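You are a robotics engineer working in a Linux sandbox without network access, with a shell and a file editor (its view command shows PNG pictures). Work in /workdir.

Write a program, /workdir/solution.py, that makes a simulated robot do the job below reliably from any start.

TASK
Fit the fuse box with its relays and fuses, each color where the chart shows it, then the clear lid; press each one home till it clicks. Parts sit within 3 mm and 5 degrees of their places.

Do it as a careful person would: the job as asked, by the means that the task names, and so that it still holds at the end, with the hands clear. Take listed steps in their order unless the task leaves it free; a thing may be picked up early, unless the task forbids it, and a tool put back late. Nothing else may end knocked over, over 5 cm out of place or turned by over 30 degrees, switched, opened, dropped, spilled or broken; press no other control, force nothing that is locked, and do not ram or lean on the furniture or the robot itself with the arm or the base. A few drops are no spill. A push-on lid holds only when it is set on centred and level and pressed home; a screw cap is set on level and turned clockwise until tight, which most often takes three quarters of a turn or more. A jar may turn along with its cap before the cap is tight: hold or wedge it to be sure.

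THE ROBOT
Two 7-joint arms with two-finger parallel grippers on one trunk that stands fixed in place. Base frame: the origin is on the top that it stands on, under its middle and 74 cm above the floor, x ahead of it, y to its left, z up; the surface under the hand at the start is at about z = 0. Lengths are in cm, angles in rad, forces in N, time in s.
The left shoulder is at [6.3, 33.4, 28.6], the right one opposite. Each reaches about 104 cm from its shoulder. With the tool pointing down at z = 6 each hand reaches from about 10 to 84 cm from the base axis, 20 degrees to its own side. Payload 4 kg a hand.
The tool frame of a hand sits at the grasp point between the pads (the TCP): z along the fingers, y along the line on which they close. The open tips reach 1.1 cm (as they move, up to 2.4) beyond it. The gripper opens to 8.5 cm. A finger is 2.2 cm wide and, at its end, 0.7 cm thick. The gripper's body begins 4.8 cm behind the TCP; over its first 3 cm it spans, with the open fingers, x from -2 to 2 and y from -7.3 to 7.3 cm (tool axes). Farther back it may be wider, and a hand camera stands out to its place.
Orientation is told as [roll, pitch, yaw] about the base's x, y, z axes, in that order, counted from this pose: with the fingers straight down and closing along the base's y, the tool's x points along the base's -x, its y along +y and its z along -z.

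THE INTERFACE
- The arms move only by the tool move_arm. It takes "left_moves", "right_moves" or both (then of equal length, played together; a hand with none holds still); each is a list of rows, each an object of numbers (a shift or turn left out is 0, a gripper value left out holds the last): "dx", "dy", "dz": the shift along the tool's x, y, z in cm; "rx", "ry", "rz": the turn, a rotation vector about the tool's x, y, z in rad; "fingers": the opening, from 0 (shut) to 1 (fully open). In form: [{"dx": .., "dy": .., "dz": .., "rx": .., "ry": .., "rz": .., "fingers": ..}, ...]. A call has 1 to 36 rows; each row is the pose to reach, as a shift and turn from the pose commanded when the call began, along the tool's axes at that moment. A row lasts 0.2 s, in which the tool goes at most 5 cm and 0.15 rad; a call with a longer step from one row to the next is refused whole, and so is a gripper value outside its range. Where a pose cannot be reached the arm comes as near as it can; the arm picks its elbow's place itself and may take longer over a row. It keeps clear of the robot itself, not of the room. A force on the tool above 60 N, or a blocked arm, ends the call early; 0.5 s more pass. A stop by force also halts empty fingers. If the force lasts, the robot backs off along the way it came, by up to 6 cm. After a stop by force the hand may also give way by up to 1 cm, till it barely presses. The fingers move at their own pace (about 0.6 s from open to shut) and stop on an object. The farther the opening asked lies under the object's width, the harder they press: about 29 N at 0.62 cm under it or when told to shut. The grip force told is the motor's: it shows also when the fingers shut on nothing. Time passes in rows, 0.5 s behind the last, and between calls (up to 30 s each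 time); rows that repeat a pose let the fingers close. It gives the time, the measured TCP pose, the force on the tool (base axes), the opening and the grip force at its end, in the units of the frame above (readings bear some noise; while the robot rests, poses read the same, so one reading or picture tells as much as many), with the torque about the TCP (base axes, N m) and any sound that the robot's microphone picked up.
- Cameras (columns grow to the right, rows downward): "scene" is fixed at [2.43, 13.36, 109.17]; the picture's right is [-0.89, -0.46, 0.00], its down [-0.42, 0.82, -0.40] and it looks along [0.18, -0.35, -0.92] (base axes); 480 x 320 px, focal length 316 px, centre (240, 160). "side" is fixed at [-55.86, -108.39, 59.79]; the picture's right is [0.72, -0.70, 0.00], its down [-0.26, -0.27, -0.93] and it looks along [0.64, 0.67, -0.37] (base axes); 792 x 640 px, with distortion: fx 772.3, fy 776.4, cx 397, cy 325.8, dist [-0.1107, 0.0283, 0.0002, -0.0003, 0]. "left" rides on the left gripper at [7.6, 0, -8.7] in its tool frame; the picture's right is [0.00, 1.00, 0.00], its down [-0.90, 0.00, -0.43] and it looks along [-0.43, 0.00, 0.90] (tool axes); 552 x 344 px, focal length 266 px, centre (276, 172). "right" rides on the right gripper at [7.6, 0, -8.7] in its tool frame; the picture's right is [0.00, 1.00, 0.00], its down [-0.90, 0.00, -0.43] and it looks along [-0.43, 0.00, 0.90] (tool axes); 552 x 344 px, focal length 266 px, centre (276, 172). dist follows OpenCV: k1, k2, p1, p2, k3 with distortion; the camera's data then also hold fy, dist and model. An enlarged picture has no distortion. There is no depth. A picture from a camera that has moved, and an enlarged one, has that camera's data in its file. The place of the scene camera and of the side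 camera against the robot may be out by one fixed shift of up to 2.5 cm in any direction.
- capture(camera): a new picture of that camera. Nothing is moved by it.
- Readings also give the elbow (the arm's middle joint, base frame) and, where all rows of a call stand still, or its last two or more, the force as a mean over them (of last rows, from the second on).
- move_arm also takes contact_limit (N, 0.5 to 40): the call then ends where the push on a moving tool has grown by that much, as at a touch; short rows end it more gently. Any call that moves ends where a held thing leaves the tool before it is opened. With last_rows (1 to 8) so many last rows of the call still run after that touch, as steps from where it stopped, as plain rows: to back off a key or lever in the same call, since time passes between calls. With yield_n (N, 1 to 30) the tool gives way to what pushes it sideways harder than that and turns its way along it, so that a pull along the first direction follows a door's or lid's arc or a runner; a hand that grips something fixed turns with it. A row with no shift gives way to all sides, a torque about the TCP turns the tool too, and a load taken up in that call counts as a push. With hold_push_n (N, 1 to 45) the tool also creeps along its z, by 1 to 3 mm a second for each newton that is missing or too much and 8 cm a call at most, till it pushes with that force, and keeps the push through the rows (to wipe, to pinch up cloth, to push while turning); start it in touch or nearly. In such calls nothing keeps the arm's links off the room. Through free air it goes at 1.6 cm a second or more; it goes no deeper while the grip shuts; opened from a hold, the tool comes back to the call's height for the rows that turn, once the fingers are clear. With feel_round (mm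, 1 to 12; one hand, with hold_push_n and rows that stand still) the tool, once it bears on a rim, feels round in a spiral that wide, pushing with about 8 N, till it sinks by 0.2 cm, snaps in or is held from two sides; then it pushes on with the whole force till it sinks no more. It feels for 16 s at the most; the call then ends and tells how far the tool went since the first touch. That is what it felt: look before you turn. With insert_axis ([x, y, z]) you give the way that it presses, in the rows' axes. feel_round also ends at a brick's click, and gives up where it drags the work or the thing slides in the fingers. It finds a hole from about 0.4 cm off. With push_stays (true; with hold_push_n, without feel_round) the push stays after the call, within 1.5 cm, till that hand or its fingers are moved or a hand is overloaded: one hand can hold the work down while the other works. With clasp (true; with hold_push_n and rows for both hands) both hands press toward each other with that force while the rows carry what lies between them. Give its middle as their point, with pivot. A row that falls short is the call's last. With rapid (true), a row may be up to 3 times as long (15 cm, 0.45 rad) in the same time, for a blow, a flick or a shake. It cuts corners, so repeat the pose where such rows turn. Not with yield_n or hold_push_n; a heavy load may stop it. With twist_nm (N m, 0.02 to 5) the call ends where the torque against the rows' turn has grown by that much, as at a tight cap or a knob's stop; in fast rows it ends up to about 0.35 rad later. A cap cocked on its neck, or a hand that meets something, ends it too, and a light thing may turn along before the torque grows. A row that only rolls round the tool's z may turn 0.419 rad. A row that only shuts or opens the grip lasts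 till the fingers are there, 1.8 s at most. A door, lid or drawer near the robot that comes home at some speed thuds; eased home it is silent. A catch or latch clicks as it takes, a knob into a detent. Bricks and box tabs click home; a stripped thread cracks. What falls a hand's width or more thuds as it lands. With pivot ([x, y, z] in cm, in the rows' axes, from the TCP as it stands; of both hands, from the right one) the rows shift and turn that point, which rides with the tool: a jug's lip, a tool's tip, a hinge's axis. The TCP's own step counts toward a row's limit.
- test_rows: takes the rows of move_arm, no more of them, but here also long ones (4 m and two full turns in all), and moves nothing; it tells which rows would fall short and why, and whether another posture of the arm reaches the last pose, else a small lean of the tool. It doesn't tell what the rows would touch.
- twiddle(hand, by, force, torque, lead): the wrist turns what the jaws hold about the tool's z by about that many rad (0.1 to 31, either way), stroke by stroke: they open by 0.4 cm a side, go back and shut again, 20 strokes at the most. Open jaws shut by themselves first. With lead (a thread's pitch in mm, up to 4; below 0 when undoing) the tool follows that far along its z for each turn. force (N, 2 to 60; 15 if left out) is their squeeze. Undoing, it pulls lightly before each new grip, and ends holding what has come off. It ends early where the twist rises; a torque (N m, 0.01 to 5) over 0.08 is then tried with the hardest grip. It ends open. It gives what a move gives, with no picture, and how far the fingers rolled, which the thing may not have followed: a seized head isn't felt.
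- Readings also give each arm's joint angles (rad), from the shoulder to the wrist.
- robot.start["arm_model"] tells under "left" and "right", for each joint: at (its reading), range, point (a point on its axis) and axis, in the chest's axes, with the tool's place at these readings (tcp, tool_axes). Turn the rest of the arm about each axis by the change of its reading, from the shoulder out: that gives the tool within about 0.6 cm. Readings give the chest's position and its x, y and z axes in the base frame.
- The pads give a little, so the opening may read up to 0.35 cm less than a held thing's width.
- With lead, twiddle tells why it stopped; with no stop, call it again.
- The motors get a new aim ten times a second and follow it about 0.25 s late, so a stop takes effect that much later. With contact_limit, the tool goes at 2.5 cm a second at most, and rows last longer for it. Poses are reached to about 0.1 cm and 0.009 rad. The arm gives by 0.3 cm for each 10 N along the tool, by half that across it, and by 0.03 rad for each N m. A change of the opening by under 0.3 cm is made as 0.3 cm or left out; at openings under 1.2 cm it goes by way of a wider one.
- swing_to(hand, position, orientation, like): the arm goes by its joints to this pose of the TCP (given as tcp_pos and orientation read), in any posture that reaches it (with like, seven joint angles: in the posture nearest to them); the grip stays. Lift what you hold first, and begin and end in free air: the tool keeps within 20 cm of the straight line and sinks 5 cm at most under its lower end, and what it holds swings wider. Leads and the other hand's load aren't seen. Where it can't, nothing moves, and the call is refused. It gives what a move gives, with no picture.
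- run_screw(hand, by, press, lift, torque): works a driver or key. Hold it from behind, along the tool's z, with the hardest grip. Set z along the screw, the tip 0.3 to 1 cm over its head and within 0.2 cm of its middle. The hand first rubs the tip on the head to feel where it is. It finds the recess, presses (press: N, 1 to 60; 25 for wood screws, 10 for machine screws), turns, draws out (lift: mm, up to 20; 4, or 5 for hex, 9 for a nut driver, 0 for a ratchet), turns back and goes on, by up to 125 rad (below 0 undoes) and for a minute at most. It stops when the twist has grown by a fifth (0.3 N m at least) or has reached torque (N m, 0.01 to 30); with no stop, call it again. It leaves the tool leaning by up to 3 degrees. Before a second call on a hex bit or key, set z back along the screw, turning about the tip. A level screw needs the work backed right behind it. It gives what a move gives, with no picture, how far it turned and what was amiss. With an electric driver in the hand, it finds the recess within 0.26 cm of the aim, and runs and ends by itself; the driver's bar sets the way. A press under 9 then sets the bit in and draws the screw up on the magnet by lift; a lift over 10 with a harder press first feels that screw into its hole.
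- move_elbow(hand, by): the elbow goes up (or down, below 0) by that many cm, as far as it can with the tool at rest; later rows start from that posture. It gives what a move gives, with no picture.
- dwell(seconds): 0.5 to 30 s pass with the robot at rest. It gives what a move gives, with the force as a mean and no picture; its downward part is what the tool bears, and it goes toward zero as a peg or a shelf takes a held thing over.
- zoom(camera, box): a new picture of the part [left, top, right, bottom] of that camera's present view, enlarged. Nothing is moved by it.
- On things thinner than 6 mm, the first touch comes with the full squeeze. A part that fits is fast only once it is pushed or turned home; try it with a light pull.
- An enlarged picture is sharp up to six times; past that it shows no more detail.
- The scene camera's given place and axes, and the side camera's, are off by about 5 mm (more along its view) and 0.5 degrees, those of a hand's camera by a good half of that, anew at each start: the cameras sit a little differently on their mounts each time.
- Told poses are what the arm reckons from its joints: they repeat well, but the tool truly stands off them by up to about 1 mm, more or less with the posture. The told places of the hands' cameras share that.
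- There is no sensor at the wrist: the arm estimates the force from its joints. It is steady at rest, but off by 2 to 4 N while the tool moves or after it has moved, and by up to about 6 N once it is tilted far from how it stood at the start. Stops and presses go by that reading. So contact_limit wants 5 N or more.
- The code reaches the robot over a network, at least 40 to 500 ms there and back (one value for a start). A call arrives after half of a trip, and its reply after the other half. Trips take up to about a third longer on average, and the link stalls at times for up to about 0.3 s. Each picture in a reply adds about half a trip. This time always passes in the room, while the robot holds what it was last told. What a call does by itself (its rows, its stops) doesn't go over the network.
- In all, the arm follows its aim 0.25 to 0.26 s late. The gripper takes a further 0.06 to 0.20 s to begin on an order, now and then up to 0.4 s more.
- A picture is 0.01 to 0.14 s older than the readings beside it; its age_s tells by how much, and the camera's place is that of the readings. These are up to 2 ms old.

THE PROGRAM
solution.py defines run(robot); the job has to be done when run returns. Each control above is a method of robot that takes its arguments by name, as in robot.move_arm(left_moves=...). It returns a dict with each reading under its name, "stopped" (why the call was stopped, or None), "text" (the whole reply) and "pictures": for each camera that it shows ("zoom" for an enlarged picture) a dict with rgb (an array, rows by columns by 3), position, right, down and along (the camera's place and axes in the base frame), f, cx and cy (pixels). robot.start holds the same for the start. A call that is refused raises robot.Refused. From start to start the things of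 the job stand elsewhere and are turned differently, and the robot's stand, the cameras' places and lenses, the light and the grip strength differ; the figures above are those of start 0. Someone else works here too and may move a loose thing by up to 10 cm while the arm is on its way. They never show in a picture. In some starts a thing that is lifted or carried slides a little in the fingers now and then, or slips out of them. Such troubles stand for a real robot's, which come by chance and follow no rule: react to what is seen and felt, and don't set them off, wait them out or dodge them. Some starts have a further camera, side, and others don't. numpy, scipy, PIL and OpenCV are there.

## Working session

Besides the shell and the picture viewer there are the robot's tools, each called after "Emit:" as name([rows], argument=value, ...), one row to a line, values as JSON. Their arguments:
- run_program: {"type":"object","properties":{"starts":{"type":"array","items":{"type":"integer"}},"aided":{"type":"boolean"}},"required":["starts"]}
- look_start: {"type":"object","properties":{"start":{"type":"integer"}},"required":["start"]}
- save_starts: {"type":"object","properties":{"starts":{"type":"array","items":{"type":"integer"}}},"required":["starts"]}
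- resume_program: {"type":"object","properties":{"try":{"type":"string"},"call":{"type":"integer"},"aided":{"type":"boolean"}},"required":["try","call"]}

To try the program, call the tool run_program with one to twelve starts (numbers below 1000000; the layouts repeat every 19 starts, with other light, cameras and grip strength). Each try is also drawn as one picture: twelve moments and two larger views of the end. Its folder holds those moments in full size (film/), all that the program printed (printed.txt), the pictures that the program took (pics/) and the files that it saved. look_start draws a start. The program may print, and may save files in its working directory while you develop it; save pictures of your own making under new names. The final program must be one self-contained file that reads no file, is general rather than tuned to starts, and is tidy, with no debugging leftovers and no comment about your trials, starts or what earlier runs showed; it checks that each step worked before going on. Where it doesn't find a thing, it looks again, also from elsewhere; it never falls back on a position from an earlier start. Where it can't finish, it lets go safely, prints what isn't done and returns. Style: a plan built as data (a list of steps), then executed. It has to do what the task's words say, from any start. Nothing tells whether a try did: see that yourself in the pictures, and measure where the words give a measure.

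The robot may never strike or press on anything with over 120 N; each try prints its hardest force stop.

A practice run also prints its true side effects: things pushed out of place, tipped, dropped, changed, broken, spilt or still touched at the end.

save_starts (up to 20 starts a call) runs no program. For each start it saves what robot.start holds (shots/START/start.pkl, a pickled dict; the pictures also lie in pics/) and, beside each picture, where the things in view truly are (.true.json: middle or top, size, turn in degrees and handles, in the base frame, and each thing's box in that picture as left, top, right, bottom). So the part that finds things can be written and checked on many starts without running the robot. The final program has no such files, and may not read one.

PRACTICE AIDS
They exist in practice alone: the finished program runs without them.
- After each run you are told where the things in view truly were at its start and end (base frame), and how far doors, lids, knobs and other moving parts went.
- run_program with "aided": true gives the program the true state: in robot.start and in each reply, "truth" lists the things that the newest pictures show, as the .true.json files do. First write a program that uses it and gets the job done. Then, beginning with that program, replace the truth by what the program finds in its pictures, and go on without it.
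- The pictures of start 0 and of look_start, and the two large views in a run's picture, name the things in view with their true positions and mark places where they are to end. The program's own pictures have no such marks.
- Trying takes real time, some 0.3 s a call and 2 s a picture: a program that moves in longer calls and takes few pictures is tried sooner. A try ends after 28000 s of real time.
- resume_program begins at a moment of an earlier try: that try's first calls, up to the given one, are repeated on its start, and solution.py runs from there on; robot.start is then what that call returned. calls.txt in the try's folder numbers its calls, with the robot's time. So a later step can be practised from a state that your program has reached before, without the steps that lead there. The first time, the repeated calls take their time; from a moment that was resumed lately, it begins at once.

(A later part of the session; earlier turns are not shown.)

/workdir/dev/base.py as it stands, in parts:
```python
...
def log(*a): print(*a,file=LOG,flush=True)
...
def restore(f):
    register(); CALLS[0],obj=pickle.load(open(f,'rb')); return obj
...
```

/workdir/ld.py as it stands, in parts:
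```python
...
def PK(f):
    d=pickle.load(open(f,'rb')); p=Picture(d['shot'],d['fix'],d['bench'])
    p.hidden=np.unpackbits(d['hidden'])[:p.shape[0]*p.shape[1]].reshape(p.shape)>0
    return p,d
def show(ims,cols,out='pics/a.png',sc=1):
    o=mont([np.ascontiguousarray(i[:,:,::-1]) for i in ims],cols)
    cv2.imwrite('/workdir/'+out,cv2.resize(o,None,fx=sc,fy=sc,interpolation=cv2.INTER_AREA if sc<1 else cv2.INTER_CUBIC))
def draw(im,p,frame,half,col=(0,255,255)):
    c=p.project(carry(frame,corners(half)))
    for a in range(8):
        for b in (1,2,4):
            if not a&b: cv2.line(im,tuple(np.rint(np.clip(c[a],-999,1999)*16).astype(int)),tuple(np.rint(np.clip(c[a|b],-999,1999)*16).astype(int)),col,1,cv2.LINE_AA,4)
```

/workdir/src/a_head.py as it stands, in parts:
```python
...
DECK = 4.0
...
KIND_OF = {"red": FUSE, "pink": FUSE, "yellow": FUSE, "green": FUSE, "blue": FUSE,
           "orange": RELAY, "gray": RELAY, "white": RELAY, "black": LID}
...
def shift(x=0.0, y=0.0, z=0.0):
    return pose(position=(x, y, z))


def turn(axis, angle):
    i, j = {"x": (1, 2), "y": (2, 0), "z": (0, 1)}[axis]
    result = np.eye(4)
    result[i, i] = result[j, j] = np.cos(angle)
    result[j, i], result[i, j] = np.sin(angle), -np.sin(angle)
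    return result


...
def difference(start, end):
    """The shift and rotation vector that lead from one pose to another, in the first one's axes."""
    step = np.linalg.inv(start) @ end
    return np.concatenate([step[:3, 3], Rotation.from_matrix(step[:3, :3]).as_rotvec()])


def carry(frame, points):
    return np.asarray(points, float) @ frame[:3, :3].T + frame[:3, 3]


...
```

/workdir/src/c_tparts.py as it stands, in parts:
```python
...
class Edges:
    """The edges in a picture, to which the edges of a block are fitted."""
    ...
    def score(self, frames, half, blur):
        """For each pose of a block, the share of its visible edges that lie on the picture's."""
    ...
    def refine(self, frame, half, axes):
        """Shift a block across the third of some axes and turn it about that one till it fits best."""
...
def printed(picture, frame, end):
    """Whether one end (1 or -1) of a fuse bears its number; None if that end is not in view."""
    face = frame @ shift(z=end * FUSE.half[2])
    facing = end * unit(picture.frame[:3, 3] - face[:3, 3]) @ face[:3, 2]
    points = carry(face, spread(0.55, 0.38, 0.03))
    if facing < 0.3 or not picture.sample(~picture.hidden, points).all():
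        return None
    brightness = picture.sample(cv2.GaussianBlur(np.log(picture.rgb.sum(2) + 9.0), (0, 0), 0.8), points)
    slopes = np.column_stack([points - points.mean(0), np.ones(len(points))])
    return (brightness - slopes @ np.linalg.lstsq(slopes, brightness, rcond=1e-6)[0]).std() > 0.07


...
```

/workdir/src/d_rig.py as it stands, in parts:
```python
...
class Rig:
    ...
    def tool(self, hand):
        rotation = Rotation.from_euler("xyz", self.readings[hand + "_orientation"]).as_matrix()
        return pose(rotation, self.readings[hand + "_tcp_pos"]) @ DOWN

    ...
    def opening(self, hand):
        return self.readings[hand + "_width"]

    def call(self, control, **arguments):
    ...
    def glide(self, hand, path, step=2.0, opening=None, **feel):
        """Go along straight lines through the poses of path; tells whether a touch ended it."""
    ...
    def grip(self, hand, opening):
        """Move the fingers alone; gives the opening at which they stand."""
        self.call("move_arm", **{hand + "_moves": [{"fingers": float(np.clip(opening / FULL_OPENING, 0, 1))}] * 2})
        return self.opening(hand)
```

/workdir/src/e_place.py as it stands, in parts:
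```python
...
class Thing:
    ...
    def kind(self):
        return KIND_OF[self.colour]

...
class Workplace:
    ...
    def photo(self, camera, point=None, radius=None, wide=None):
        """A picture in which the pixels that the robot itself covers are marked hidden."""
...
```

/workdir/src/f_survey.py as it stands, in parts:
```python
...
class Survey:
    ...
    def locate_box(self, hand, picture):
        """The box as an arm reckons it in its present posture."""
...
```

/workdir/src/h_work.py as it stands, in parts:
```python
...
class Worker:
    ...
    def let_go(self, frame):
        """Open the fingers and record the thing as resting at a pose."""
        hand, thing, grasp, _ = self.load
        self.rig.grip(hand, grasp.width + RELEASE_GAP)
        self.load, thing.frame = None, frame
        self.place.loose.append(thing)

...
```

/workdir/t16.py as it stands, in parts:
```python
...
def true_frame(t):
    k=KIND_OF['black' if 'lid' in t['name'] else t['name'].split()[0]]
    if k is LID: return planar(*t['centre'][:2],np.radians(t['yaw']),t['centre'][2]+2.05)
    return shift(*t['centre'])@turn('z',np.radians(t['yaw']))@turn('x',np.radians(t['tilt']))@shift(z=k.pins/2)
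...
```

View /workdir/pics/a.png

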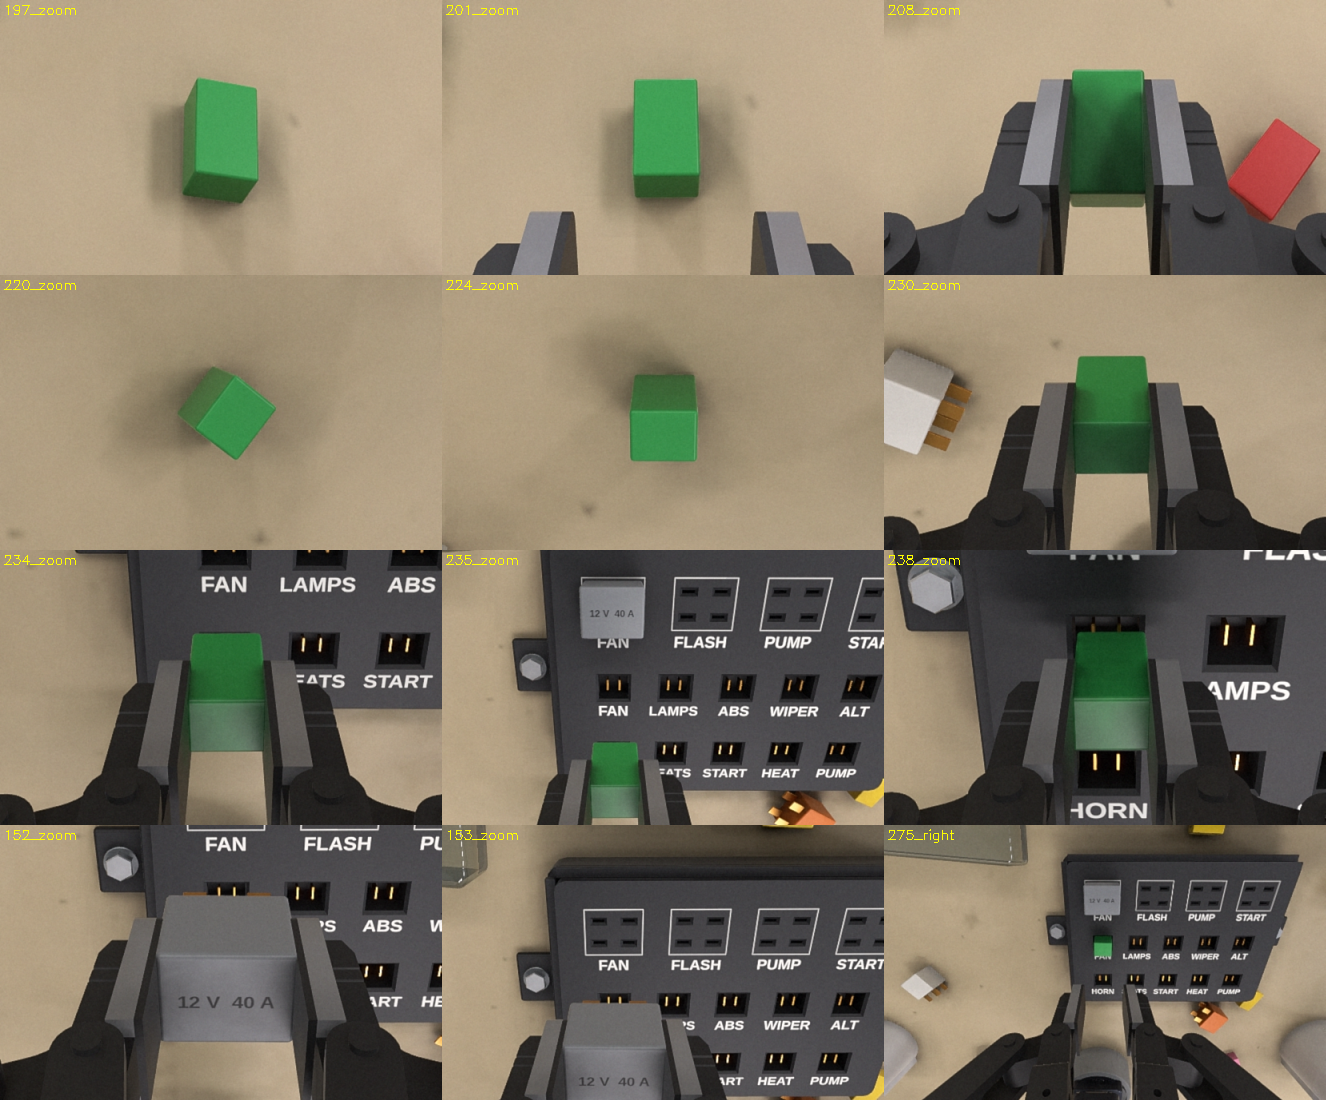

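```bash
cd /workdir && python - <<'EOF'
s=open('src/c_tparts.py').read()
s=s.replace("    return (brightness - slopes @ np.linalg.lstsq(slopes, brightness, rcond=1e-6)[0]).std() > 0.07","    return bool((brightness - slopes @ np.linalg.lstsq(slopes, brightness, rcond=1e-6)[0]).std() > 0.07)")
open('src/c_tparts.py','w').write(s)
EOF
cat > dev/p2.py <<'EOF'
def extra(r):
    return [l for l in r['text'].splitlines() if not l.startswith(('left','right','chest','time_s'))],[k for k in r if not k.startswith(('left','right','chest','time_s'))]
def run(robot):
    w,m,so=restore('/workdir/runs/012_start1/state0122.pkl'); rig,place,sv=w.rig,w.place,w.survey; rig.robot=robot
    hand=m.hand; held=w.load.grasp.held
    wide=place.photo(hand); pic=place.photo(hand,carry(place.box,(so.x*.6,so.y*.6,DECK)),8,wide)
    box=sv.locate_box(hand,pic)
    goal=box@np.linalg.inv(place.box)@m.goal; tool=goal@np.linalg.inv(held)
    entry=DECK+so.kind.half[2]+so.kind.pins-so.kind.seat
    def depth(): return round(DECK-(carry(rig.tool(hand)@held,(0,0,-so.kind.half[2]-so.kind.pins))[2]),2)
    def tr(): return [(t['centre'],t['yaw'],t['tilt']) for t in rig.truth if 'gray' in t['name'] and t['centre'][2]>3]
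    rig.glide(hand,[shift(z=entry+.5)@tool]); log(depth(),(tool-rig.tool(hand))[:3,3])
    t=rig.glide(hand,[shift(z=-.6)@tool],.1,contact_limit=6); log('touch',t,depth(),extra(rig.last))
    for i in range(24):
        r=rig.call('move_arm',**{hand+'_moves':[{'dz':.1}]*3}); log(i,depth(),r[hand+'_contact_force'],r[hand+'_width'],extra(r))
    rig.call('move_arm',**{hand+'_moves':[{'dz':-1.0}]*2}); rig.aim[hand]=rig.tool(hand)
    w.let_go(goal); rig.glide(hand,[shift(z=4)@tool]); place.photo(hand); log(tr())
    rig.grip(hand,0); log(rig.opening(hand))
    def tip(): return round(rig.tool(hand)[2,3]-2.38,2)
    t=rig.glide(hand,[shift(z=0)@tool],.2,contact_limit=6); log('touch',t,tip(),extra(rig.last))
    for i in range(10):
        r=rig.call('move_arm',**{hand+'_moves':[{'dz':.2}]*3}); log(i,tip(),r[hand+'_contact_force'],r[hand+'_width'],extra(r))
        if r['stopped'] or r[hand+'_contact_force'][2]>48: break
    rig.call('move_arm',**{hand+'_moves':[{'dz':-4.0}]*2}); place.photo(hand); log(tr())
EOF
./mk dev/base.py dev/p2.py
```

```text
(no output)
```

Emit:
resume_program(try="012_start1", call=122, aided=true)

```text
start 1: the program ran to its end; ended at 319 s after 46 calls; force stops 0; side effects: none; picture: runs/013_start1/film.png
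truly, at the start (base frame, cm): green fuse middle [24.0, -48.6, 0.7], turned -20.0 degrees; pink fuse middle [2.3, -21.5, 0.7], turned -64.0 degrees; red fuse middle [28.9, -27.5, 0.7], turned 75.0 degrees; blue fuse middle [40.5, -47.6, 0.7], turned 118.0 degrees; yellow fuse middle [14.8, -20.4, 0.7], turned -116.0 degrees; blue fuse middle [32.8, -34.9, 0.7], turned 170.0 degrees; pink fuse middle [19.6, -36.4, 0.7], turned 43.0 degrees; yellow fuse middle [34.7, -10.6, 0.7], turned 177.0 degrees; red fuse middle [20.9, -41.7, 0.7], turned -61.0 degrees; green fuse middle [31.1, -54.9, 0.7], turned 69.0 degrees; gray relay middle [2.3, 17.6, 1.2], turned 20.0 degrees; orange relay middle [12.1, -15.2, 1.2], turned -30.0 degrees; white relay middle [17.0, 21.9, 1.2], turned 124.0 degrees; gray relay middle [7.1, 8.0, 1.2], turned -105.0 degrees; clear lid middle [39.6, 17.2, 2.9], turned -95.0 degrees; fuse chart middle [48.2, -17.8, 13.3], turned -93.0 degrees
truly, at the end (base frame, cm): green fuse middle [24.0, -48.6, 0.7], turned -20.0 degrees; pink fuse middle [2.3, -21.5, 0.7], turned -64.0 degrees; red fuse middle [28.9, -27.5, 0.7], turned 75.0 degrees; blue fuse middle [40.5, -47.6, 0.7], turned 118.0 degrees; yellow fuse middle [14.8, -20.4, 0.7], turned -116.0 degrees; blue fuse middle [32.8, -34.9, 0.7], turned 170.0 degrees; pink fuse middle [19.6, -36.4, 0.7], turned 43.0 degrees; yellow fuse middle [34.7, -10.6, 0.7], turned 177.0 degrees; red fuse middle [20.9, -41.7, 0.7], turned -61.0 degrees; green fuse middle [31.1, -54.9, 0.7], turned 69.0 degrees; gray relay middle [2.3, 17.6, 1.2], turned 20.0 degrees; orange relay middle [12.1, -15.2, 1.2], turned -30.0 degrees; white relay middle [17.0, 21.9, 1.2], turned 124.0 degrees; gray relay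 middle [28.5, -0.8, 4.8], turned -90.0 degrees; clear lid middle [39.6, 17.2, 2.9], turned -95.0 degrees; fuse chart middle [48.2, -17.8, 13.3], turned -93.0 degrees
```

```bash
cd /workdir && cat runs/013_start1/log.txt | cut -c1-300; cat runs/013_start1/printed.txt
```

```text
-0.48 [ 0.012 -0.012 -1.53 ]
touch True 0.27 (["stopped in row 12 (right hand): the force on the tool changed by as much as was asked; the commanded pose now lies on the row's line, as far along as the tool got"], ['stopped', 'text', 'stopped in row 12 (right hand)', 'truth', 'pictures'])
0 0.26 [0.9, 2.7, 0.3] 2.99 ([], ['stopped', 'text', 'truth', 'pictures'])
1 0.26 [2.4, 1.0, 3.7] 2.99 ([], ['stopped', 'text', 'truth', 'pictures'])
2 0.27 [1.4, 2.0, 5.6] 2.99 ([], ['stopped', 'text', 'truth', 'pictures'])
3 0.3 [1.2, 2.2, 7.4] 2.99 ([], ['stopped', 'text', 'truth', 'pictures'])
4 0.41 [0.3, 2.1, 9.0] 2.99 ([], ['stopped', 'text', 'truth', 'pictures'])
5 0.44 [0.1, 1.8, 10.2] 2.99 ([], ['stopped', 'text', 'truth', 'pictures'])
6 0.48 [0.0, 1.1, 11.9] 2.99 ([], ['stopped', 'text', 'truth', 'pictures'])
7 0.5 [-0.1, 0.9, 12.6] 2.99 ([], ['stopped', 'text', 'truth', 'pictures'])
8 0.55 [-0.3, 0.8, 14.8] 2.99 ([], ['stopped', 'text', 'truth', 'pictures'])
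9 0.6 [-0.4, 0.5, 17.0] 2.99 ([], ['stopped', 'text', 'truth', 'pictures'])
10 0.64 [-0.4, 0.6, 15.6] 2.99 ([], ['stopped', 'text', 'truth', 'pictures'])
11 0.88 [0.4, 0.8, 14.2] 2.99 ([], ['stopped', 'text', 'truth', 'pictures'])
12 0.95 [0.4, 0.4, 14.5] 2.99 (['heard: snap'], ['stopped', 'text', 'heard', 'truth', 'pictures'])
13 0.96 [0.0, -0.2, 17.6] 2.99 ([], ['stopped', 'text', 'truth', 'pictures'])
14 0.97 [-0.3, -0.6, 20.0] 2.99 ([], ['stopped', 'text', 'truth', 'pictures'])
15 0.97 [-0.3, -0.5, 19.9] 2.99 ([], ['stopped', 'text', 'truth', 'pictures'])
16 0.97 [-0.5, -1.0, 22.3] 2.99 ([], ['stopped', 'text', 'truth', 'pictures'])
17 0.99 [-0.8, -1.3, 24.1] 2.99 ([], ['stopped', 'text', 'truth', 'pictures'])
18 1.06 [-0.7, -1.8, 25.6] 2.99 ([], ['stopped', 'text', 'truth', 'pictures'])
19 1.08 [-1.0, -4.4, 29.4] 2.99 ([], ['stopped', 'text', 'truth', 'pictures'])
20 1.15 [-2.0, -3.9, 30.0] 2.99 ([], ['stopped', 'text', 'truth', 'pictures'])
21 1.24 [-0.8, -4.6, 29.7] 2.99 ([], ['stopped', 'text', 'truth', 'pictures'])
22 1.33 [-1.1, -4.7, 29.6] 2.99 ([], ['stopped', 'text', 'truth', 'pictures'])
23 1.45 [-0.9, -5.4, 30.0] 2.99 ([], ['stopped', 'text', 'truth', 'pictures'])
[([28.5, -0.8, 4.8], -90.0, 0)]
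0.0
touch True 6.63 (["stopped in row 12 (right hand): the force on the tool changed by as much as was asked; the commanded pose now lies on the row's line, as far along as the tool got"], ['stopped', 'text', 'stopped in row 12 (right hand)', 'truth', 'pictures'])
0 6.62 [-1.1, -0.3, 6.7] 0.0 ([], ['stopped', 'text', 'truth', 'pictures'])
1 6.62 [-1.7, -1.3, 11.3] 0.0 ([], ['stopped', 'text', 'truth', 'pictures'])
2 6.61 [-2.5, -2.4, 15.9] 0.0 ([], ['stopped', 'text', 'truth', 'pictures'])
3 6.61 [-3.0, -3.4, 20.5] 0.0 ([], ['stopped', 'text', 'truth', 'pictures'])
4 6.61 [-3.8, -4.5, 25.2] 0.0 ([], ['stopped', 'text', 'truth', 'pictures'])
5 6.61 [-4.4, -5.5, 29.8] 0.0 ([], ['stopped', 'text', 'truth', 'pictures'])
6 6.61 [-5.1, -6.6, 34.2] 0.0 ([], ['stopped', 'text', 'truth', 'pictures'])
7 6.6 [-5.8, -7.5, 38.8] 0.0 ([], ['stopped', 'text', 'truth', 'pictures'])
8 6.6 [-6.4, -8.6, 43.3] 0.0 ([], ['stopped', 'text', 'truth', 'pictures'])
9 6.6 [-7.0, -9.5, 48.0] 0.0 ([], ['stopped', 'text', 'truth', 'pictures'])
[([28.5, -0.8, 4.8], -90.0, 0)]
```

```bash
cd /workdir; cat > t24.py <<'EOF'
from t16 import *
ims=[]
for f in sorted(glob.glob('runs/012_start1/ih*.pkl')):
    p,d=PK(f); fr=d['frame']; kind=KIND_OF[d['colour']]; tool=d['tool']
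    e=Edges(p,fr[:3,3]); ax=tool@turn('x',np.pi/2)
    s0=e.score(fr[None],kind.half,0.02)[0]
    g,s=e.refine(fr,kind.half,ax)
    t=min([t for t in d['truth'] if d['colour'] in t['name']],key=lambda t:np.linalg.norm(np.array(t['centre'])-fr[:3,3]))
    R=tool[:3,:3].T
    print(f[-14:],round(s0,2),round(s,2),'fit',R@(g-fr)[:3,3],np.degrees(R@fr[:3,:3]@difference(fr,g)[3:]).round(1),'true',R@(true_frame(t)-fr)[:3,3])
    im=p.rgb.copy(); im[p.hidden]//=2; draw(im,p,fr,kind.half,(255,0,0)); draw(im,p,g,kind.half); ims.append(im)
show(ims,3,sc=.8)
EOF
python t24.py
```

```text
rt1/ih0_1a.pkl 0.25 0.41 fit [-0.018  0.     0.078] [-0.  -0.7  0. ] true [-0.173 -0.022 -0.085]
rt1/ih0_2a.pkl 0.22 0.39 fit [0.132 0.    0.3  ] [-0.  13.1 -0. ] true [-0.023  0.011  0.006]
rt1/ih0_3a.pkl 0.22 0.38 fit [-0.168  0.     0.276] [-0.   1.1  0. ] true [-0.127 -0.038  0.1  ]
/ih0_hover.pkl 0.24 0.34 fit [-0.162 -0.     0.15 ] [ 0.  -0.5 -0. ] true [-0.071  0.007 -0.01 ]
t1/ih0_low.pkl 0.11 0.37 fit [-0.144 -0.     0.084] [ 0.  -0.5 -0. ] true [-0.141 -0.013 -0.03 ]
rt1/ih4_4a.pkl 0.31 0.38 fit [-0.102  0.     0.144] [-0.   0.5  0. ] true [-0.062 -0.048 -0.073]
rt1/ih4_5a.pkl 0.08 0.34 fit [-0.084 -0.     0.246] [-0.  -0.7  0. ] true [-0.031 -0.056  0.04 ]
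/ih4_hover.pkl 0.16 0.34 fit [-0.03  -0.     0.108] [ 0.  -0.5  0. ] true [ 0.001 -0.02   0.04 ]
t1/ih4_low.pkl 0.11 0.26 fit [ 0.162 -0.    -0.15 ] [ 0.  -0.7  0. ] true [-0.009  0.09   0.05 ]
```

View /workdir/pics/a.png

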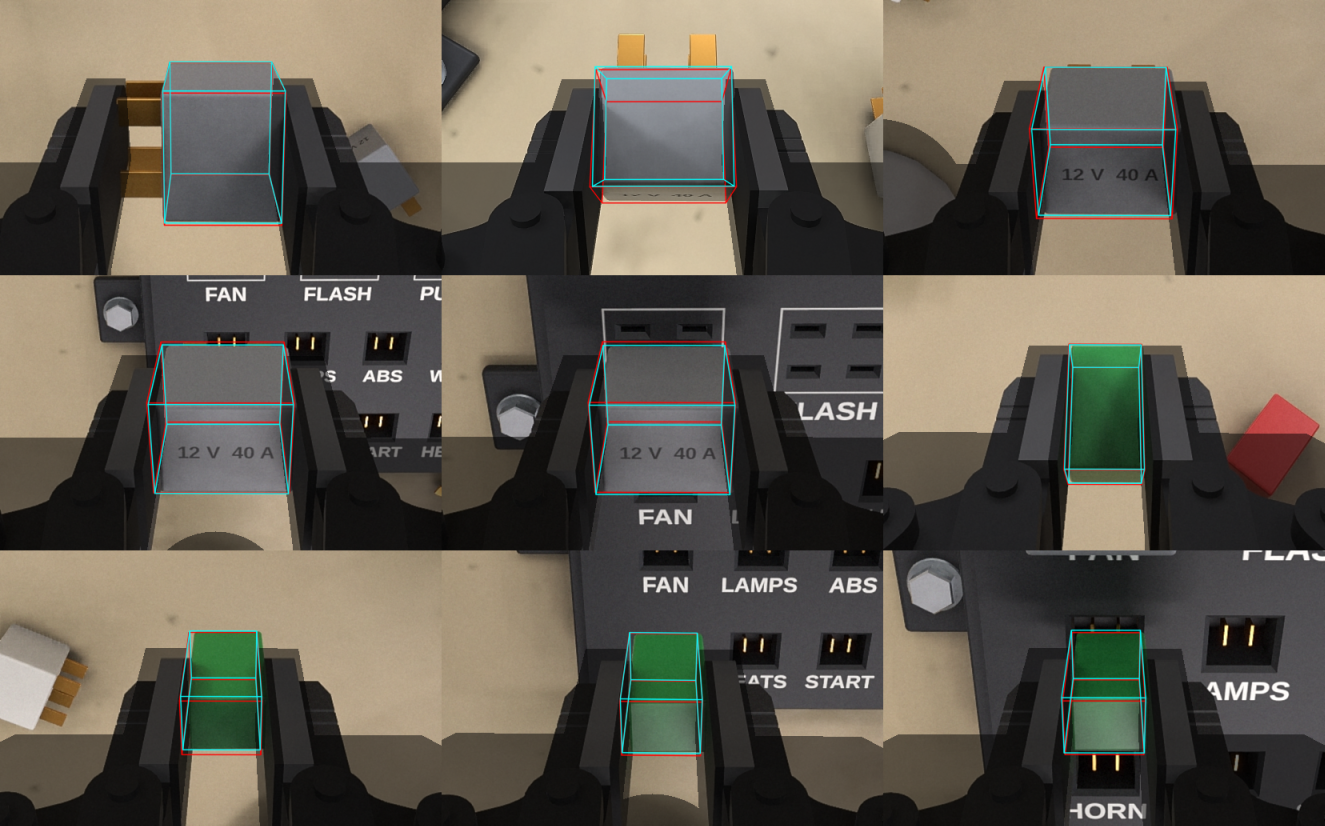

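```bash
cd /workdir && cat src/c_see.py
```

```text
# ---------------------------------------------------------------------------- pictures

# Tints are (log red/green, log blue/green) against the bench, which is each picture's gray card.
WOOD = np.array([0.11, -0.22])
HUES = {"red": -4, "pink": 23, "blue": 146, "green": -145, "yellow": -83, "orange": -54}


class Picture:
    """One picture, with its camera's corrected pose and its colours against the bench."""

    def __init__(self, shot, fix, bench=None):
        self.rgb = np.ascontiguousarray(shot["rgb"], np.uint8)
        axes = np.array([shot["right"], shot["down"], shot["along"]]).T
        self.told = pose(Rotation.from_matrix(axes).as_matrix(), shot["position"])
        self.frame = self.told @ fix
        self.focal, self.centre = shot["f"], np.array([shot["cx"], shot["cy"]]) - 0.5
        self.shape = self.rgb.shape[:2]
        self.hidden = np.zeros(self.shape, bool)
        logs = np.log(cv2.GaussianBlur(self.rgb.astype(np.float32), (0, 0), 0.8) + 1)
        tint = np.dstack([logs[..., 0] - logs[..., 1], logs[..., 2] - logs[..., 1]])
        self.bench = bench or (WOOD, np.log(130))
        before_robot = self.cover(spread(35, 30, 5) + (40, 0, 0))
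        usable = (logs[..., 1] > 4.1) & (before_robot | (before_robot.mean() < 0.12))
        for width in (0.16, 0.09, 0.06):
            woody = usable & (np.linalg.norm(tint - self.bench[0], axis=2) < width)
            if woody.mean() > 0.03:
                self.bench = np.median(tint[woody], 0), np.median(logs[..., 1][woody])
        self.tint, self.light = tint - self.bench[0], logs[..., 1] - self.bench[1]
        self.off_wood = np.linalg.norm(self.tint, axis=2)
        self.vivid = np.linalg.norm(self.tint + WOOD, axis=2)
        self.hue = np.degrees(np.arctan2(self.tint[..., 1] + WOOD[1], self.tint[..., 0] + WOOD[0]))
        self.wood = (self.off_wood < 0.11) & (self.light > -1.0)
        self.plain = (self.tint @ unit(-WOOD) > 0.11) & (self.vivid < 0.25)

    def hued(self, low, high):
        """The vivid pixels with a hue between two angles (degrees)."""
        return (self.vivid > 0.42) & ((self.hue - low) % 360 < high - low)

    def project(self, points):
        """Pixels of points; those behind the camera land far outside."""
        local = (np.asarray(points, float) - self.frame[:3, 3]) @ self.frame[:3, :3]
        return self.centre + self.focal * local[..., :2] / np.maximum(local[..., 2:], 1e-3)

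    def scale(self, point):
        """Pixels for each cm at a point."""
        return self.focal / max((point - self.frame[:3, 3]) @ self.frame[:3, 2], 1e-3)

    def onto(self, pixels, height, frame=None):
        """Where the sight lines of pixels meet a level plane."""
        frame = self.frame if frame is None else frame
        flat = (np.asarray(pixels, float) - self.centre) / self.focal
        sight = flat @ frame[:3, :2].T + frame[:3, 2]
        return frame[:3, 3] + sight * (height - frame[2, 3]) / np.minimum(sight[..., 2:], -1e-3)

    def sample(self, image, points):
        """The values of an image at points; zero outside the picture."""
        column, row = np.moveaxis(np.rint(np.clip(self.project(points), -9, 9999)).astype(int), -1, 0)
        inside = (column >= 0) & (column < self.shape[1]) & (row >= 0) & (row < self.shape[0])
        return image[row * inside, column * inside] * inside

    def flatten(self, image, plane, half, scale):
        """An image as seen square on to a plane, with the plane's y along the rows."""
        x, y = np.meshgrid(*(np.arange(-round(h * scale), round(h * scale) + 1) / scale for h in half))
        pixels = self.project(carry(plane, np.dstack([x, y, 0 * x]))).astype(np.float32)
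        return cv2.remap(image, pixels[..., 0], pixels[..., 1], cv2.INTER_LINEAR)

    def cover(self, points):
        """The pixels that the convex hull of points covers."""
        mask = np.zeros(self.shape, np.uint8)
        ahead = (points - self.frame[:3, 3]) @ self.frame[:3, 2] > 0.5
        if ahead.sum() > 2:
            pixels = np.clip(self.project(points[ahead]), -9999, 9999)
            cv2.fillConvexPoly(mask, cv2.convexHull(np.rint(pixels).astype(np.int32)), 1)
        return mask > 0

    def cover_blocks(self, blocks, margin=0.0):
        mask = np.zeros(self.shape, bool)
        for frame, half in blocks:
            mask |= self.cover(carry(frame, corners(np.add(half, margin))))
        return mask

    def cover_rods(self, rods):
        mask = np.zeros(self.shape, np.uint8)
        for start, end, radius in rods:
            for point in np.linspace(start, end, int(np.linalg.norm(end - start) / radius * 2) + 2):
                size = radius * self.scale(point)
                if size < self.focal:
                    pixel = np.clip(self.project(point), -9999, 9999)
                    cv2.circle(mask, tuple(int(v) for v in pixel), int(size), 1, -1)
        return mask > 0


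def spread(half_x, half_y, step, z=0.0):
    """Points over a rectangle."""
    x, y = np.meshgrid(*(np.linspace(-h, h, round(2 * h / step) + 1) for h in (half_x, half_y)))
    return np.column_stack([x.ravel(), y.ravel(), np.full(x.size, z)])


def rim(half_x, half_y, step, z=0.0):
    """Points round a rectangle."""
    points = spread(half_x, half_y, step, z)
    return points[(np.abs(points[:, :2]) > np.array([half_x, half_y]) - 1e-6).any(1)]


def search(picture, model, middle, reach, swing):
    """Slide a model, a list of (points, mask they should lie on), over the bench near a pose.

    Gives the best pose and its score: 1 if all fits, 0 if nothing is seen.
    """
    votes = [np.where(picture.hidden, 0, np.where(mask, 1.0, -1.0)) for _, mask in model]
    best, step, yaw_step = (*middle[:2, 3], heading(middle)), min(1.6, reach / 3), min(0.1, swing / 2)
    while True:
        blur = np.clip(0.35 * step * picture.scale(np.array([*best[:2], 0])), 0.7, 6)
        maps = [cv2.GaussianBlur(image, (0, 0), blur) for image in votes]
        places = spread(reach, reach, step) + (*best[:2], 0)
        yaws = best[2] + np.linspace(-swing, swing, round(2 * swing / yaw_step) + 1)
        scores = np.array([np.mean([picture.sample(image, places[:, None] + carry(turn("z", yaw), points)).mean(1)
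                                    for (points, _), image in zip(model, maps)], 0) for yaw in yaws])
        i, j = np.unravel_index(scores.argmax(), scores.shape)
        best = (*places[j, :2], yaws[i])
        if step < 0.2:
            return planar(*best), scores[i, j]
        reach, swing, step, yaw_step = 2 * step, 2 * yaw_step, step / 2, yaw_step / 2


def find_box(picture, middle, reach):
    """The box as a dark slab on wood; which long side is its front stays open."""
    dark = (picture.light < -0.4) & (picture.vivid < 0.2)
    plain = picture.vivid < 0.15
    model = [(rim(BOX_HALF[0] - 0.8, BOX_HALF[1] - 0.6, 2.5, DECK), dark),
             (spread(7, 4.5, 3.5, DECK), plain | dark),
             (rim(BOX_HALF[0] + 1, BOX_HALF[1] + 1, 2.5, DECK), ~dark),
             (rim(BOX_HALF[0] + 4.5, BOX_HALF[1] + 4.5, 4, DECK), picture.wood)]
    return search(picture, model, middle, reach, np.pi / 2)


def chart_field(socket):
    """Points in a socket's coloured field on the chart, in the chart's frame."""
    half = (2.5, 1.75) if socket.kind is RELAY else (1.95, 1.45)
    return carry(CHART_FACE @ shift(socket.x * CHART_SCALE, CHART_ROWS[socket.y]), rim(*half, 0.9))


def find_chart(picture, middle, reach, swing):
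    """The chart as vivid fields on a dark panel within a pale margin."""
    dark = (picture.light < -0.4) & (picture.vivid < 0.35)
    pale = (picture.light > -0.35) & (picture.vivid < 0.33)
    fields = np.vstack([chart_field(s)[::4] for s in SOCKETS if s.kind is FUSE])
    gaps = [(x, y, 0) for x in (-17.8, -16.5, -9.75, -3.25, 3.25, 9.75, 16.5, 17.8) for y in (-6.3, 0.7)]
    gaps += [(x, y, 0) for x in (-17.8, -8.6, 0, 8.6, 17.8) for y in (8, 10.5)]
    margin = np.vstack([rim(20, 11.9, 4) + (0, 0.1, 0), spread(18, 0, 4) + (0, -14, 0)])
    model = [(fields, picture.vivid > 0.35), (carry(CHART_FACE, gaps), dark),
             (carry(CHART_FACE, margin), pale)]
    return search(picture, model, middle, reach, swing)


def hue_name(hue):
    return min(HUES, key=lambda name: abs(wrap(np.radians(hue - HUES[name]))))


def read_chart(picture, chart):
    """The colour that the chart shows for each socket; None where a field is not in view."""
    def median(image, points):
        return np.median(picture.sample(image, carry(chart, points)))

    margin = carry(CHART_FACE, rim(20, 14, 1))
    margin = margin[picture.sample(~picture.hidden & (picture.vivid < 0.33), carry(chart, margin))]
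    colours = []
    for socket in SOCKETS:
        field = chart_field(socket)
        field = field[picture.sample(~picture.hidden, carry(chart, field))]
        if len(field) < 8 or len(margin) < 20:
            colours.append(None)
            continue
        tint = [median(picture.tint[..., i], field) - median(picture.tint[..., i], margin) for i in (0, 1)]
        light = median(picture.light, field) - median(picture.light, margin)
        if np.hypot(*tint) > 0.25:
            colour = hue_name(np.degrees(np.arctan2(tint[1], tint[0])))
        else:
            colour = "white" if light > -0.22 else "gray" if light > -0.85 else None
        colours.append(colour if KIND_OF.get(colour) is socket.kind else None)
    return colours


# The white print on the deck: a word under each socket and a frame round each relay's.
MARKS = np.array([(s.x - 0.02, s.y - LABEL_DROP[s.kind]) for s in SOCKETS]
                 + [(s.x, s.y) for s in SOCKETS if s.kind is RELAY])


def find_marks(picture, box, slack):
    """The marks seen within slack of their places: index in MARKS -> (pixel, width)."""
    scale, half, deck = 50, np.array(BOX_HALF), box @ shift(z=DECK)
    flat = picture.flatten(picture.rgb.min(2).astype(np.float32), deck, half, scale)
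    hidden = picture.flatten(np.float32(~picture.hidden), deck, half, scale) < 1
    ground = cv2.morphologyEx(flat, cv2.MORPH_OPEN, np.ones((55, 25)))
    ink = flat - ground
    white = (ink > 0.5 * cv2.dilate(ink, np.ones((21, 31)))) & (ink > 0.45 * ground + 12)
    joined = cv2.morphologyEx(np.uint8(white & ~hidden), cv2.MORPH_CLOSE, np.ones((1, 17)))
    marks = {}
    for left, top, width, height, _ in cv2.connectedComponentsWithStats(joined)[2][1:]:
        size = np.array([width, height]) / scale
        middle = (np.array([left, top]) - 0.5) / scale + size / 2 - half
        index = int(np.linalg.norm(MARKS - middle, axis=1).argmin())
        if index < len(SOCKETS):
            fits = abs(size[1] - LABEL_HEIGHT - 0.04) < 0.09 + slack / 6 and 1.4 < size[0] < 3.15
        else:
            fits = (np.abs(size - OUTLINE - 0.15) < 0.12 + slack / 6).all()
        if fits and np.linalg.norm(MARKS[index] - middle) < slack:
            marks[index] = picture.project(carry(deck, (*middle, 0))), size[0]
    return marks


def fit_box(views, box, fix, box_doubt, camera_doubt):
    """The box's pose and the camera's fix that best explain (picture, marks) views.

    The doubts tell how far each may be off now.  Gives both, and the miss of each mark.
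    """
    doubt = np.array([box_doubt] * 2 + [box_doubt / 15] + [camera_doubt] * 3 + [min(camera_doubt / 100, 0.005)] * 3)

    def unpack(values):
        return box @ planar(*(values * doubt)[:3]), fix @ nudge((values * doubt)[3:])

    def misses(values):
        new_box, new_fix = unpack(values)
        return np.vstack([picture.onto([pixel for pixel, _ in marks.values()], DECK, picture.told @ new_fix)[:, :2]
                          - carry(new_box, np.pad(MARKS[list(marks)], ((0, 0), (0, 1))))[:, :2]
                          for picture, marks in views if marks])

    values = np.zeros(9)
    for loss in ("linear", "soft_l1", "cauchy"):
        values = least_squares(lambda v: np.append(misses(v) / 0.04, v / 2), values, loss=loss).x
    return (*unpack(values), np.linalg.norm(misses(values), axis=1))
```

```bash
cd /workdir && cat > dev/p3.py <<'EOF'
def extra(r):
    return [l for l in r['text'].splitlines() if not l.startswith(('left','right','chest','time_s'))]
def run(robot):
    w,m,so=restore('/workdir/runs/012_start1/state0122.pkl'); rig,place,sv=w.rig,w.place,w.survey; rig.robot=robot
    hand=m.hand; held=w.load.grasp.held
    wide=place.photo(hand); pic=place.photo(hand,carry(place.box,(so.x*.6,so.y*.6,DECK)),8,wide)
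    box=sv.locate_box(hand,pic)
    goal=box@np.linalg.inv(place.box)@m.goal; tool=goal@np.linalg.inv(held)
    entry=DECK+so.kind.half[2]+so.kind.pins-so.kind.seat
    def depth(): return round(DECK-(carry(rig.tool(hand)@held,(0,0,-so.kind.half[2]-so.kind.pins))[2]),2)
    def tr():
        place.photo(hand); return [(t['centre'],t['yaw'],t['tilt'],np.round(t['centre']-(rig.tool(hand)@held@shift(z=-so.kind.pins/2))[:3,3],2)) for t in rig.truth if 'gray' in t['name'] and t['centre'][2]>3]
    for off in [(.3,0),(-.3,0),(0,.3),(.15,0),(-.15,0),(0,0)]:
        T=tool@shift(*off)
        rig.glide(hand,[shift(z=entry+.5)@T])
        t=rig.glide(hand,[shift(z=-.6)@T],.1,contact_limit=6); t0=rig.readings['time_s']; log(off,'touch',t,depth(),rig.last[hand+'_contact_force'])
        r=rig.call('move_arm',**{hand+'_moves':[{'dz':0}]*2},hold_push_n=12 if off!=(0,0) else 22,feel_round=4)
        log('   ',depth(),difference(tool,rig.tool(hand))[:3],r[hand+'_contact_force'],r[hand+'_width'],round(r['time_s']-t0,1),extra(r),r['stopped'],r.get('heard'))
        r=rig.call('move_arm',**{hand+'_moves':[{'dz':0}]*2}); log('   still',depth(),r[hand+'_contact_force'],tr())
        r=rig.call('move_arm',**{hand+'_moves':[{'dz':-.25*i} for i in range(1,12)]}); log('   out',depth(),difference(tool,rig.tool(hand))[:3],r[hand+'_contact_force'],r[hand+'_width'],extra(r),tr())
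        rig.aim[hand]=rig.tool(hand)
EOF
./mk dev/base.py dev/p3.py
```

```text
(no output)
```

Emit:
resume_program(try="012_start1", call=122, aided=true)

```text
start 1: the program ran to its end; ended at 349 s after 44 calls; force stops 0; side effects: relay is still touched; picture: runs/014_start1/film.png
truly, at the start (base frame, cm): green fuse middle [24.0, -48.6, 0.7], turned -20.0 degrees; pink fuse middle [2.3, -21.5, 0.7], turned -64.0 degrees; red fuse middle [28.9, -27.5, 0.7], turned 75.0 degrees; blue fuse middle [40.5, -47.6, 0.7], turned 118.0 degrees; yellow fuse middle [14.8, -20.4, 0.7], turned -116.0 degrees; blue fuse middle [32.8, -34.9, 0.7], turned 170.0 degrees; pink fuse middle [19.6, -36.4, 0.7], turned 43.0 degrees; yellow fuse middle [34.7, -10.6, 0.7], turned 177.0 degrees; red fuse middle [20.9, -41.7, 0.7], turned -61.0 degrees; green fuse middle [31.1, -54.9, 0.7], turned 69.0 degrees; gray relay middle [2.3, 17.6, 1.2], turned 20.0 degrees; orange relay middle [12.1, -15.2, 1.2], turned -30.0 degrees; white relay middle [17.0, 21.9, 1.2], turned 124.0 degrees; gray relay middle [7.1, 8.0, 1.2], turned -105.0 degrees; clear lid middle [39.6, 17.2, 2.9], turned -95.0 degrees; fuse chart middle [48.2, -17.8, 13.3], turned -93.0 degrees
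truly, at the end (base frame, cm): green fuse middle [24.0, -48.6, 0.7], turned -20.0 degrees; pink fuse middle [2.3, -21.5, 0.7], turned -64.0 degrees; red fuse middle [28.9, -27.5, 0.7], turned 75.0 degrees; blue fuse middle [40.5, -47.6, 0.7], turned 118.0 degrees; yellow fuse middle [14.8, -20.4, 0.7], turned -116.0 degrees; blue fuse middle [32.8, -34.9, 0.7], turned 170.0 degrees; pink fuse middle [19.6, -36.4, 0.7], turned 43.0 degrees; yellow fuse middle [34.7, -10.6, 0.7], turned 177.0 degrees; red fuse middle [20.9, -41.7, 0.7], turned -61.0 degrees; green fuse middle [31.1, -54.9, 0.7], turned 69.0 degrees; gray relay middle [2.3, 17.6, 1.2], turned 20.0 degrees; orange relay middle [12.1, -15.2, 1.2], turned -30.0 degrees; white relay middle [17.0, 21.9, 1.2], turned 124.0 degrees; gray relay middle [28.5, -0.8, 7.6], turned -90.0 degrees; clear lid middle [39.6, 17.2, 2.9], turned -95.0 degrees; fuse chart middle [48.2, -17.8, 13.3], turned -93.0 degrees
```

```bash
cd /workdir && cat runs/014_start1/log.txt | cut -c1-500; cat runs/014_start1/printed.txt
```

```text
(0.3, 0) touch True 0.13 [-0.6, 1.1, 0.8]
    0.66 [ 0.15  -0.229 -0.39 ] [-0.2, -1.2, 1.2] 2.99 10.1 ['the right tool went since the first touch: [-0.04, 0.15, -0.36]', 'stopped in row 2 (right hand): it sank and bears again, or is held from two sides; the commanded pose is now the measured one'] stopped in row 2 (right hand): it sank and bears again, or is held from two sides; the commanded pose is now the measured one None
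   still 0.66 [0.3, -1.2, 1.2] [([28.5, -0.7, 5.2], -90.0, 2, array([-0.08,  0.02,  0.06]))]
   out -2.15 [ 0.17  -0.279 -3.2  ] [1.0, 0.9, 0.0] 2.99 [] [([28.5, -0.7, 7.9], -90.0, 2, array([-0.1 , -0.03, -0.05]))]
(-0.3, 0) touch True 0.01 [2.1, 1.2, 1.7]
    0.52 [ 0.129 -0.079 -0.53 ] [0.5, 0.4, 3.7] 2.99 6.2 ['the right tool went since the first touch: [0.5, 0.05, -0.51]', 'stopped in row 2 (right hand): it sank and bears again, or is held from two sides; the commanded pose is now the measured one'] stopped in row 2 (right hand): it sank and bears again, or is held from two sides; the commanded pose is now the measured one None
   still 0.52 [0.6, 0.2, 3.2] [([28.5, -0.8, 5.3], -90.0, 0, array([-0.05,  0.  ,  0.02]))]
   out -2.27 [ 0.149 -0.079 -3.32 ] [0.8, 0.1, 0.0] 2.99 [] [([28.5, -0.8, 8.1], -90.0, 0, array([-0.07,  0.  ,  0.03]))]
(0, 0.3) touch True 0.03 [-0.1, -0.8, 2.2]
    0.55 [ 0.119 -0.059 -0.5  ] [1.2, 0.4, 3.0] 2.99 6.6 ['the right tool went since the first touch: [0.09, 0.4, -0.54]', 'stopped in row 2 (right hand): it sank and bears again, or is held from two sides; the commanded pose is now the measured one'] stopped in row 2 (right hand): it sank and bears again, or is held from two sides; the commanded pose is now the measured one None
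   still 0.55 [1.0, 0.3, 2.6] [([28.5, -0.8, 5.3], -90.0, 1, array([-0.05,  0.01,  0.05]))]
   out -2.25 [ 0.069 -0.02  -3.3  ] [-0.6, 0.7, 0.4] 2.99 [] [([28.5, -0.9, 8.0], -90.0, 1, array([ 0.  , -0.05, -0.05]))]
(0.15, 0) touch True 0.32 [0.4, -0.7, 1.7]
    0.59 [ 0.029 -0.15  -0.46 ] [0.5, -0.2, 0.5] 2.99 8.5 ['the right tool went since the first touch: [-0.1, 0.05, -0.31]', 'stopped in row 2 (right hand): it sank and bears again, or is held from two sides; the commanded pose is now the measured one'] stopped in row 2 (right hand): it sank and bears again, or is held from two sides; the commanded pose is now the measured one None
   still 0.59 [0.6, 0.0, -0.5] [([28.5, -0.8, 5.2], -90.0, 1, array([-0.  , -0.05, -0.01]))]
   out -2.18 [-0.041 -0.16  -3.23 ] [-0.2, 0.2, 0.9] 2.99 [] [([28.4, -0.7, 8.0], -90.0, 1, array([-0.03,  0.04,  0.02]))]
(-0.15, 0) touch True 0.02 [0.6, -0.6, 1.4]
    0.55 [ 0.039 -0.07  -0.5  ] [1.5, -0.7, 1.7] 2.99 4.1 ['the right tool went since the first touch: [0.19, 0.07, -0.52]', 'stopped in row 2 (right hand): it sank and bears again, or is held from two sides; the commanded pose is now the measured one'] stopped in row 2 (right hand): it sank and bears again, or is held from two sides; the commanded pose is now the measured one None
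   still 0.55 [1.5, -0.8, 1.0] [([28.5, -0.8, 5.3], -90.0, 1, array([0.04, 0.  , 0.05]))]
   out -2.26 [ 0.069 -0.06  -3.31 ] [1.1, -0.4, 0.2] 2.99 [] [([28.5, -0.8, 8.1], -90.0, 1, array([0.02, 0.01, 0.04]))]
(0, 0) touch True 0.29 [1.3, -0.4, 2.6]
    1.01 [ 0.099 -0.119 -0.04 ] [0.9, -0.1, 1.4] 2.99 3.0 ['the right tool went since the first touch: [0.06, 0.05, -0.71]', 'heard: snap', 'stopped in row 2 (right hand): it sank and bears again, or is held from two sides; the commanded pose is now the measured one'] stopped in row 2 (right hand): it sank and bears again, or is held from two sides; the commanded pose is now the measured one snap
   still 1.01 [0.8, -0.1, 1.2] [([28.5, -0.8, 4.8], -90.0, 1, array([ 0.  , -0.03,  0.01]))]
   out -1.75 [ 0.119 -0.099 -2.8  ] [0.3, 0.9, 0.2] 2.99 ['heard: pop'] [([28.5, -0.8, 7.6], -90.0, 1, array([-0.02, -0.01,  0.05]))]
```

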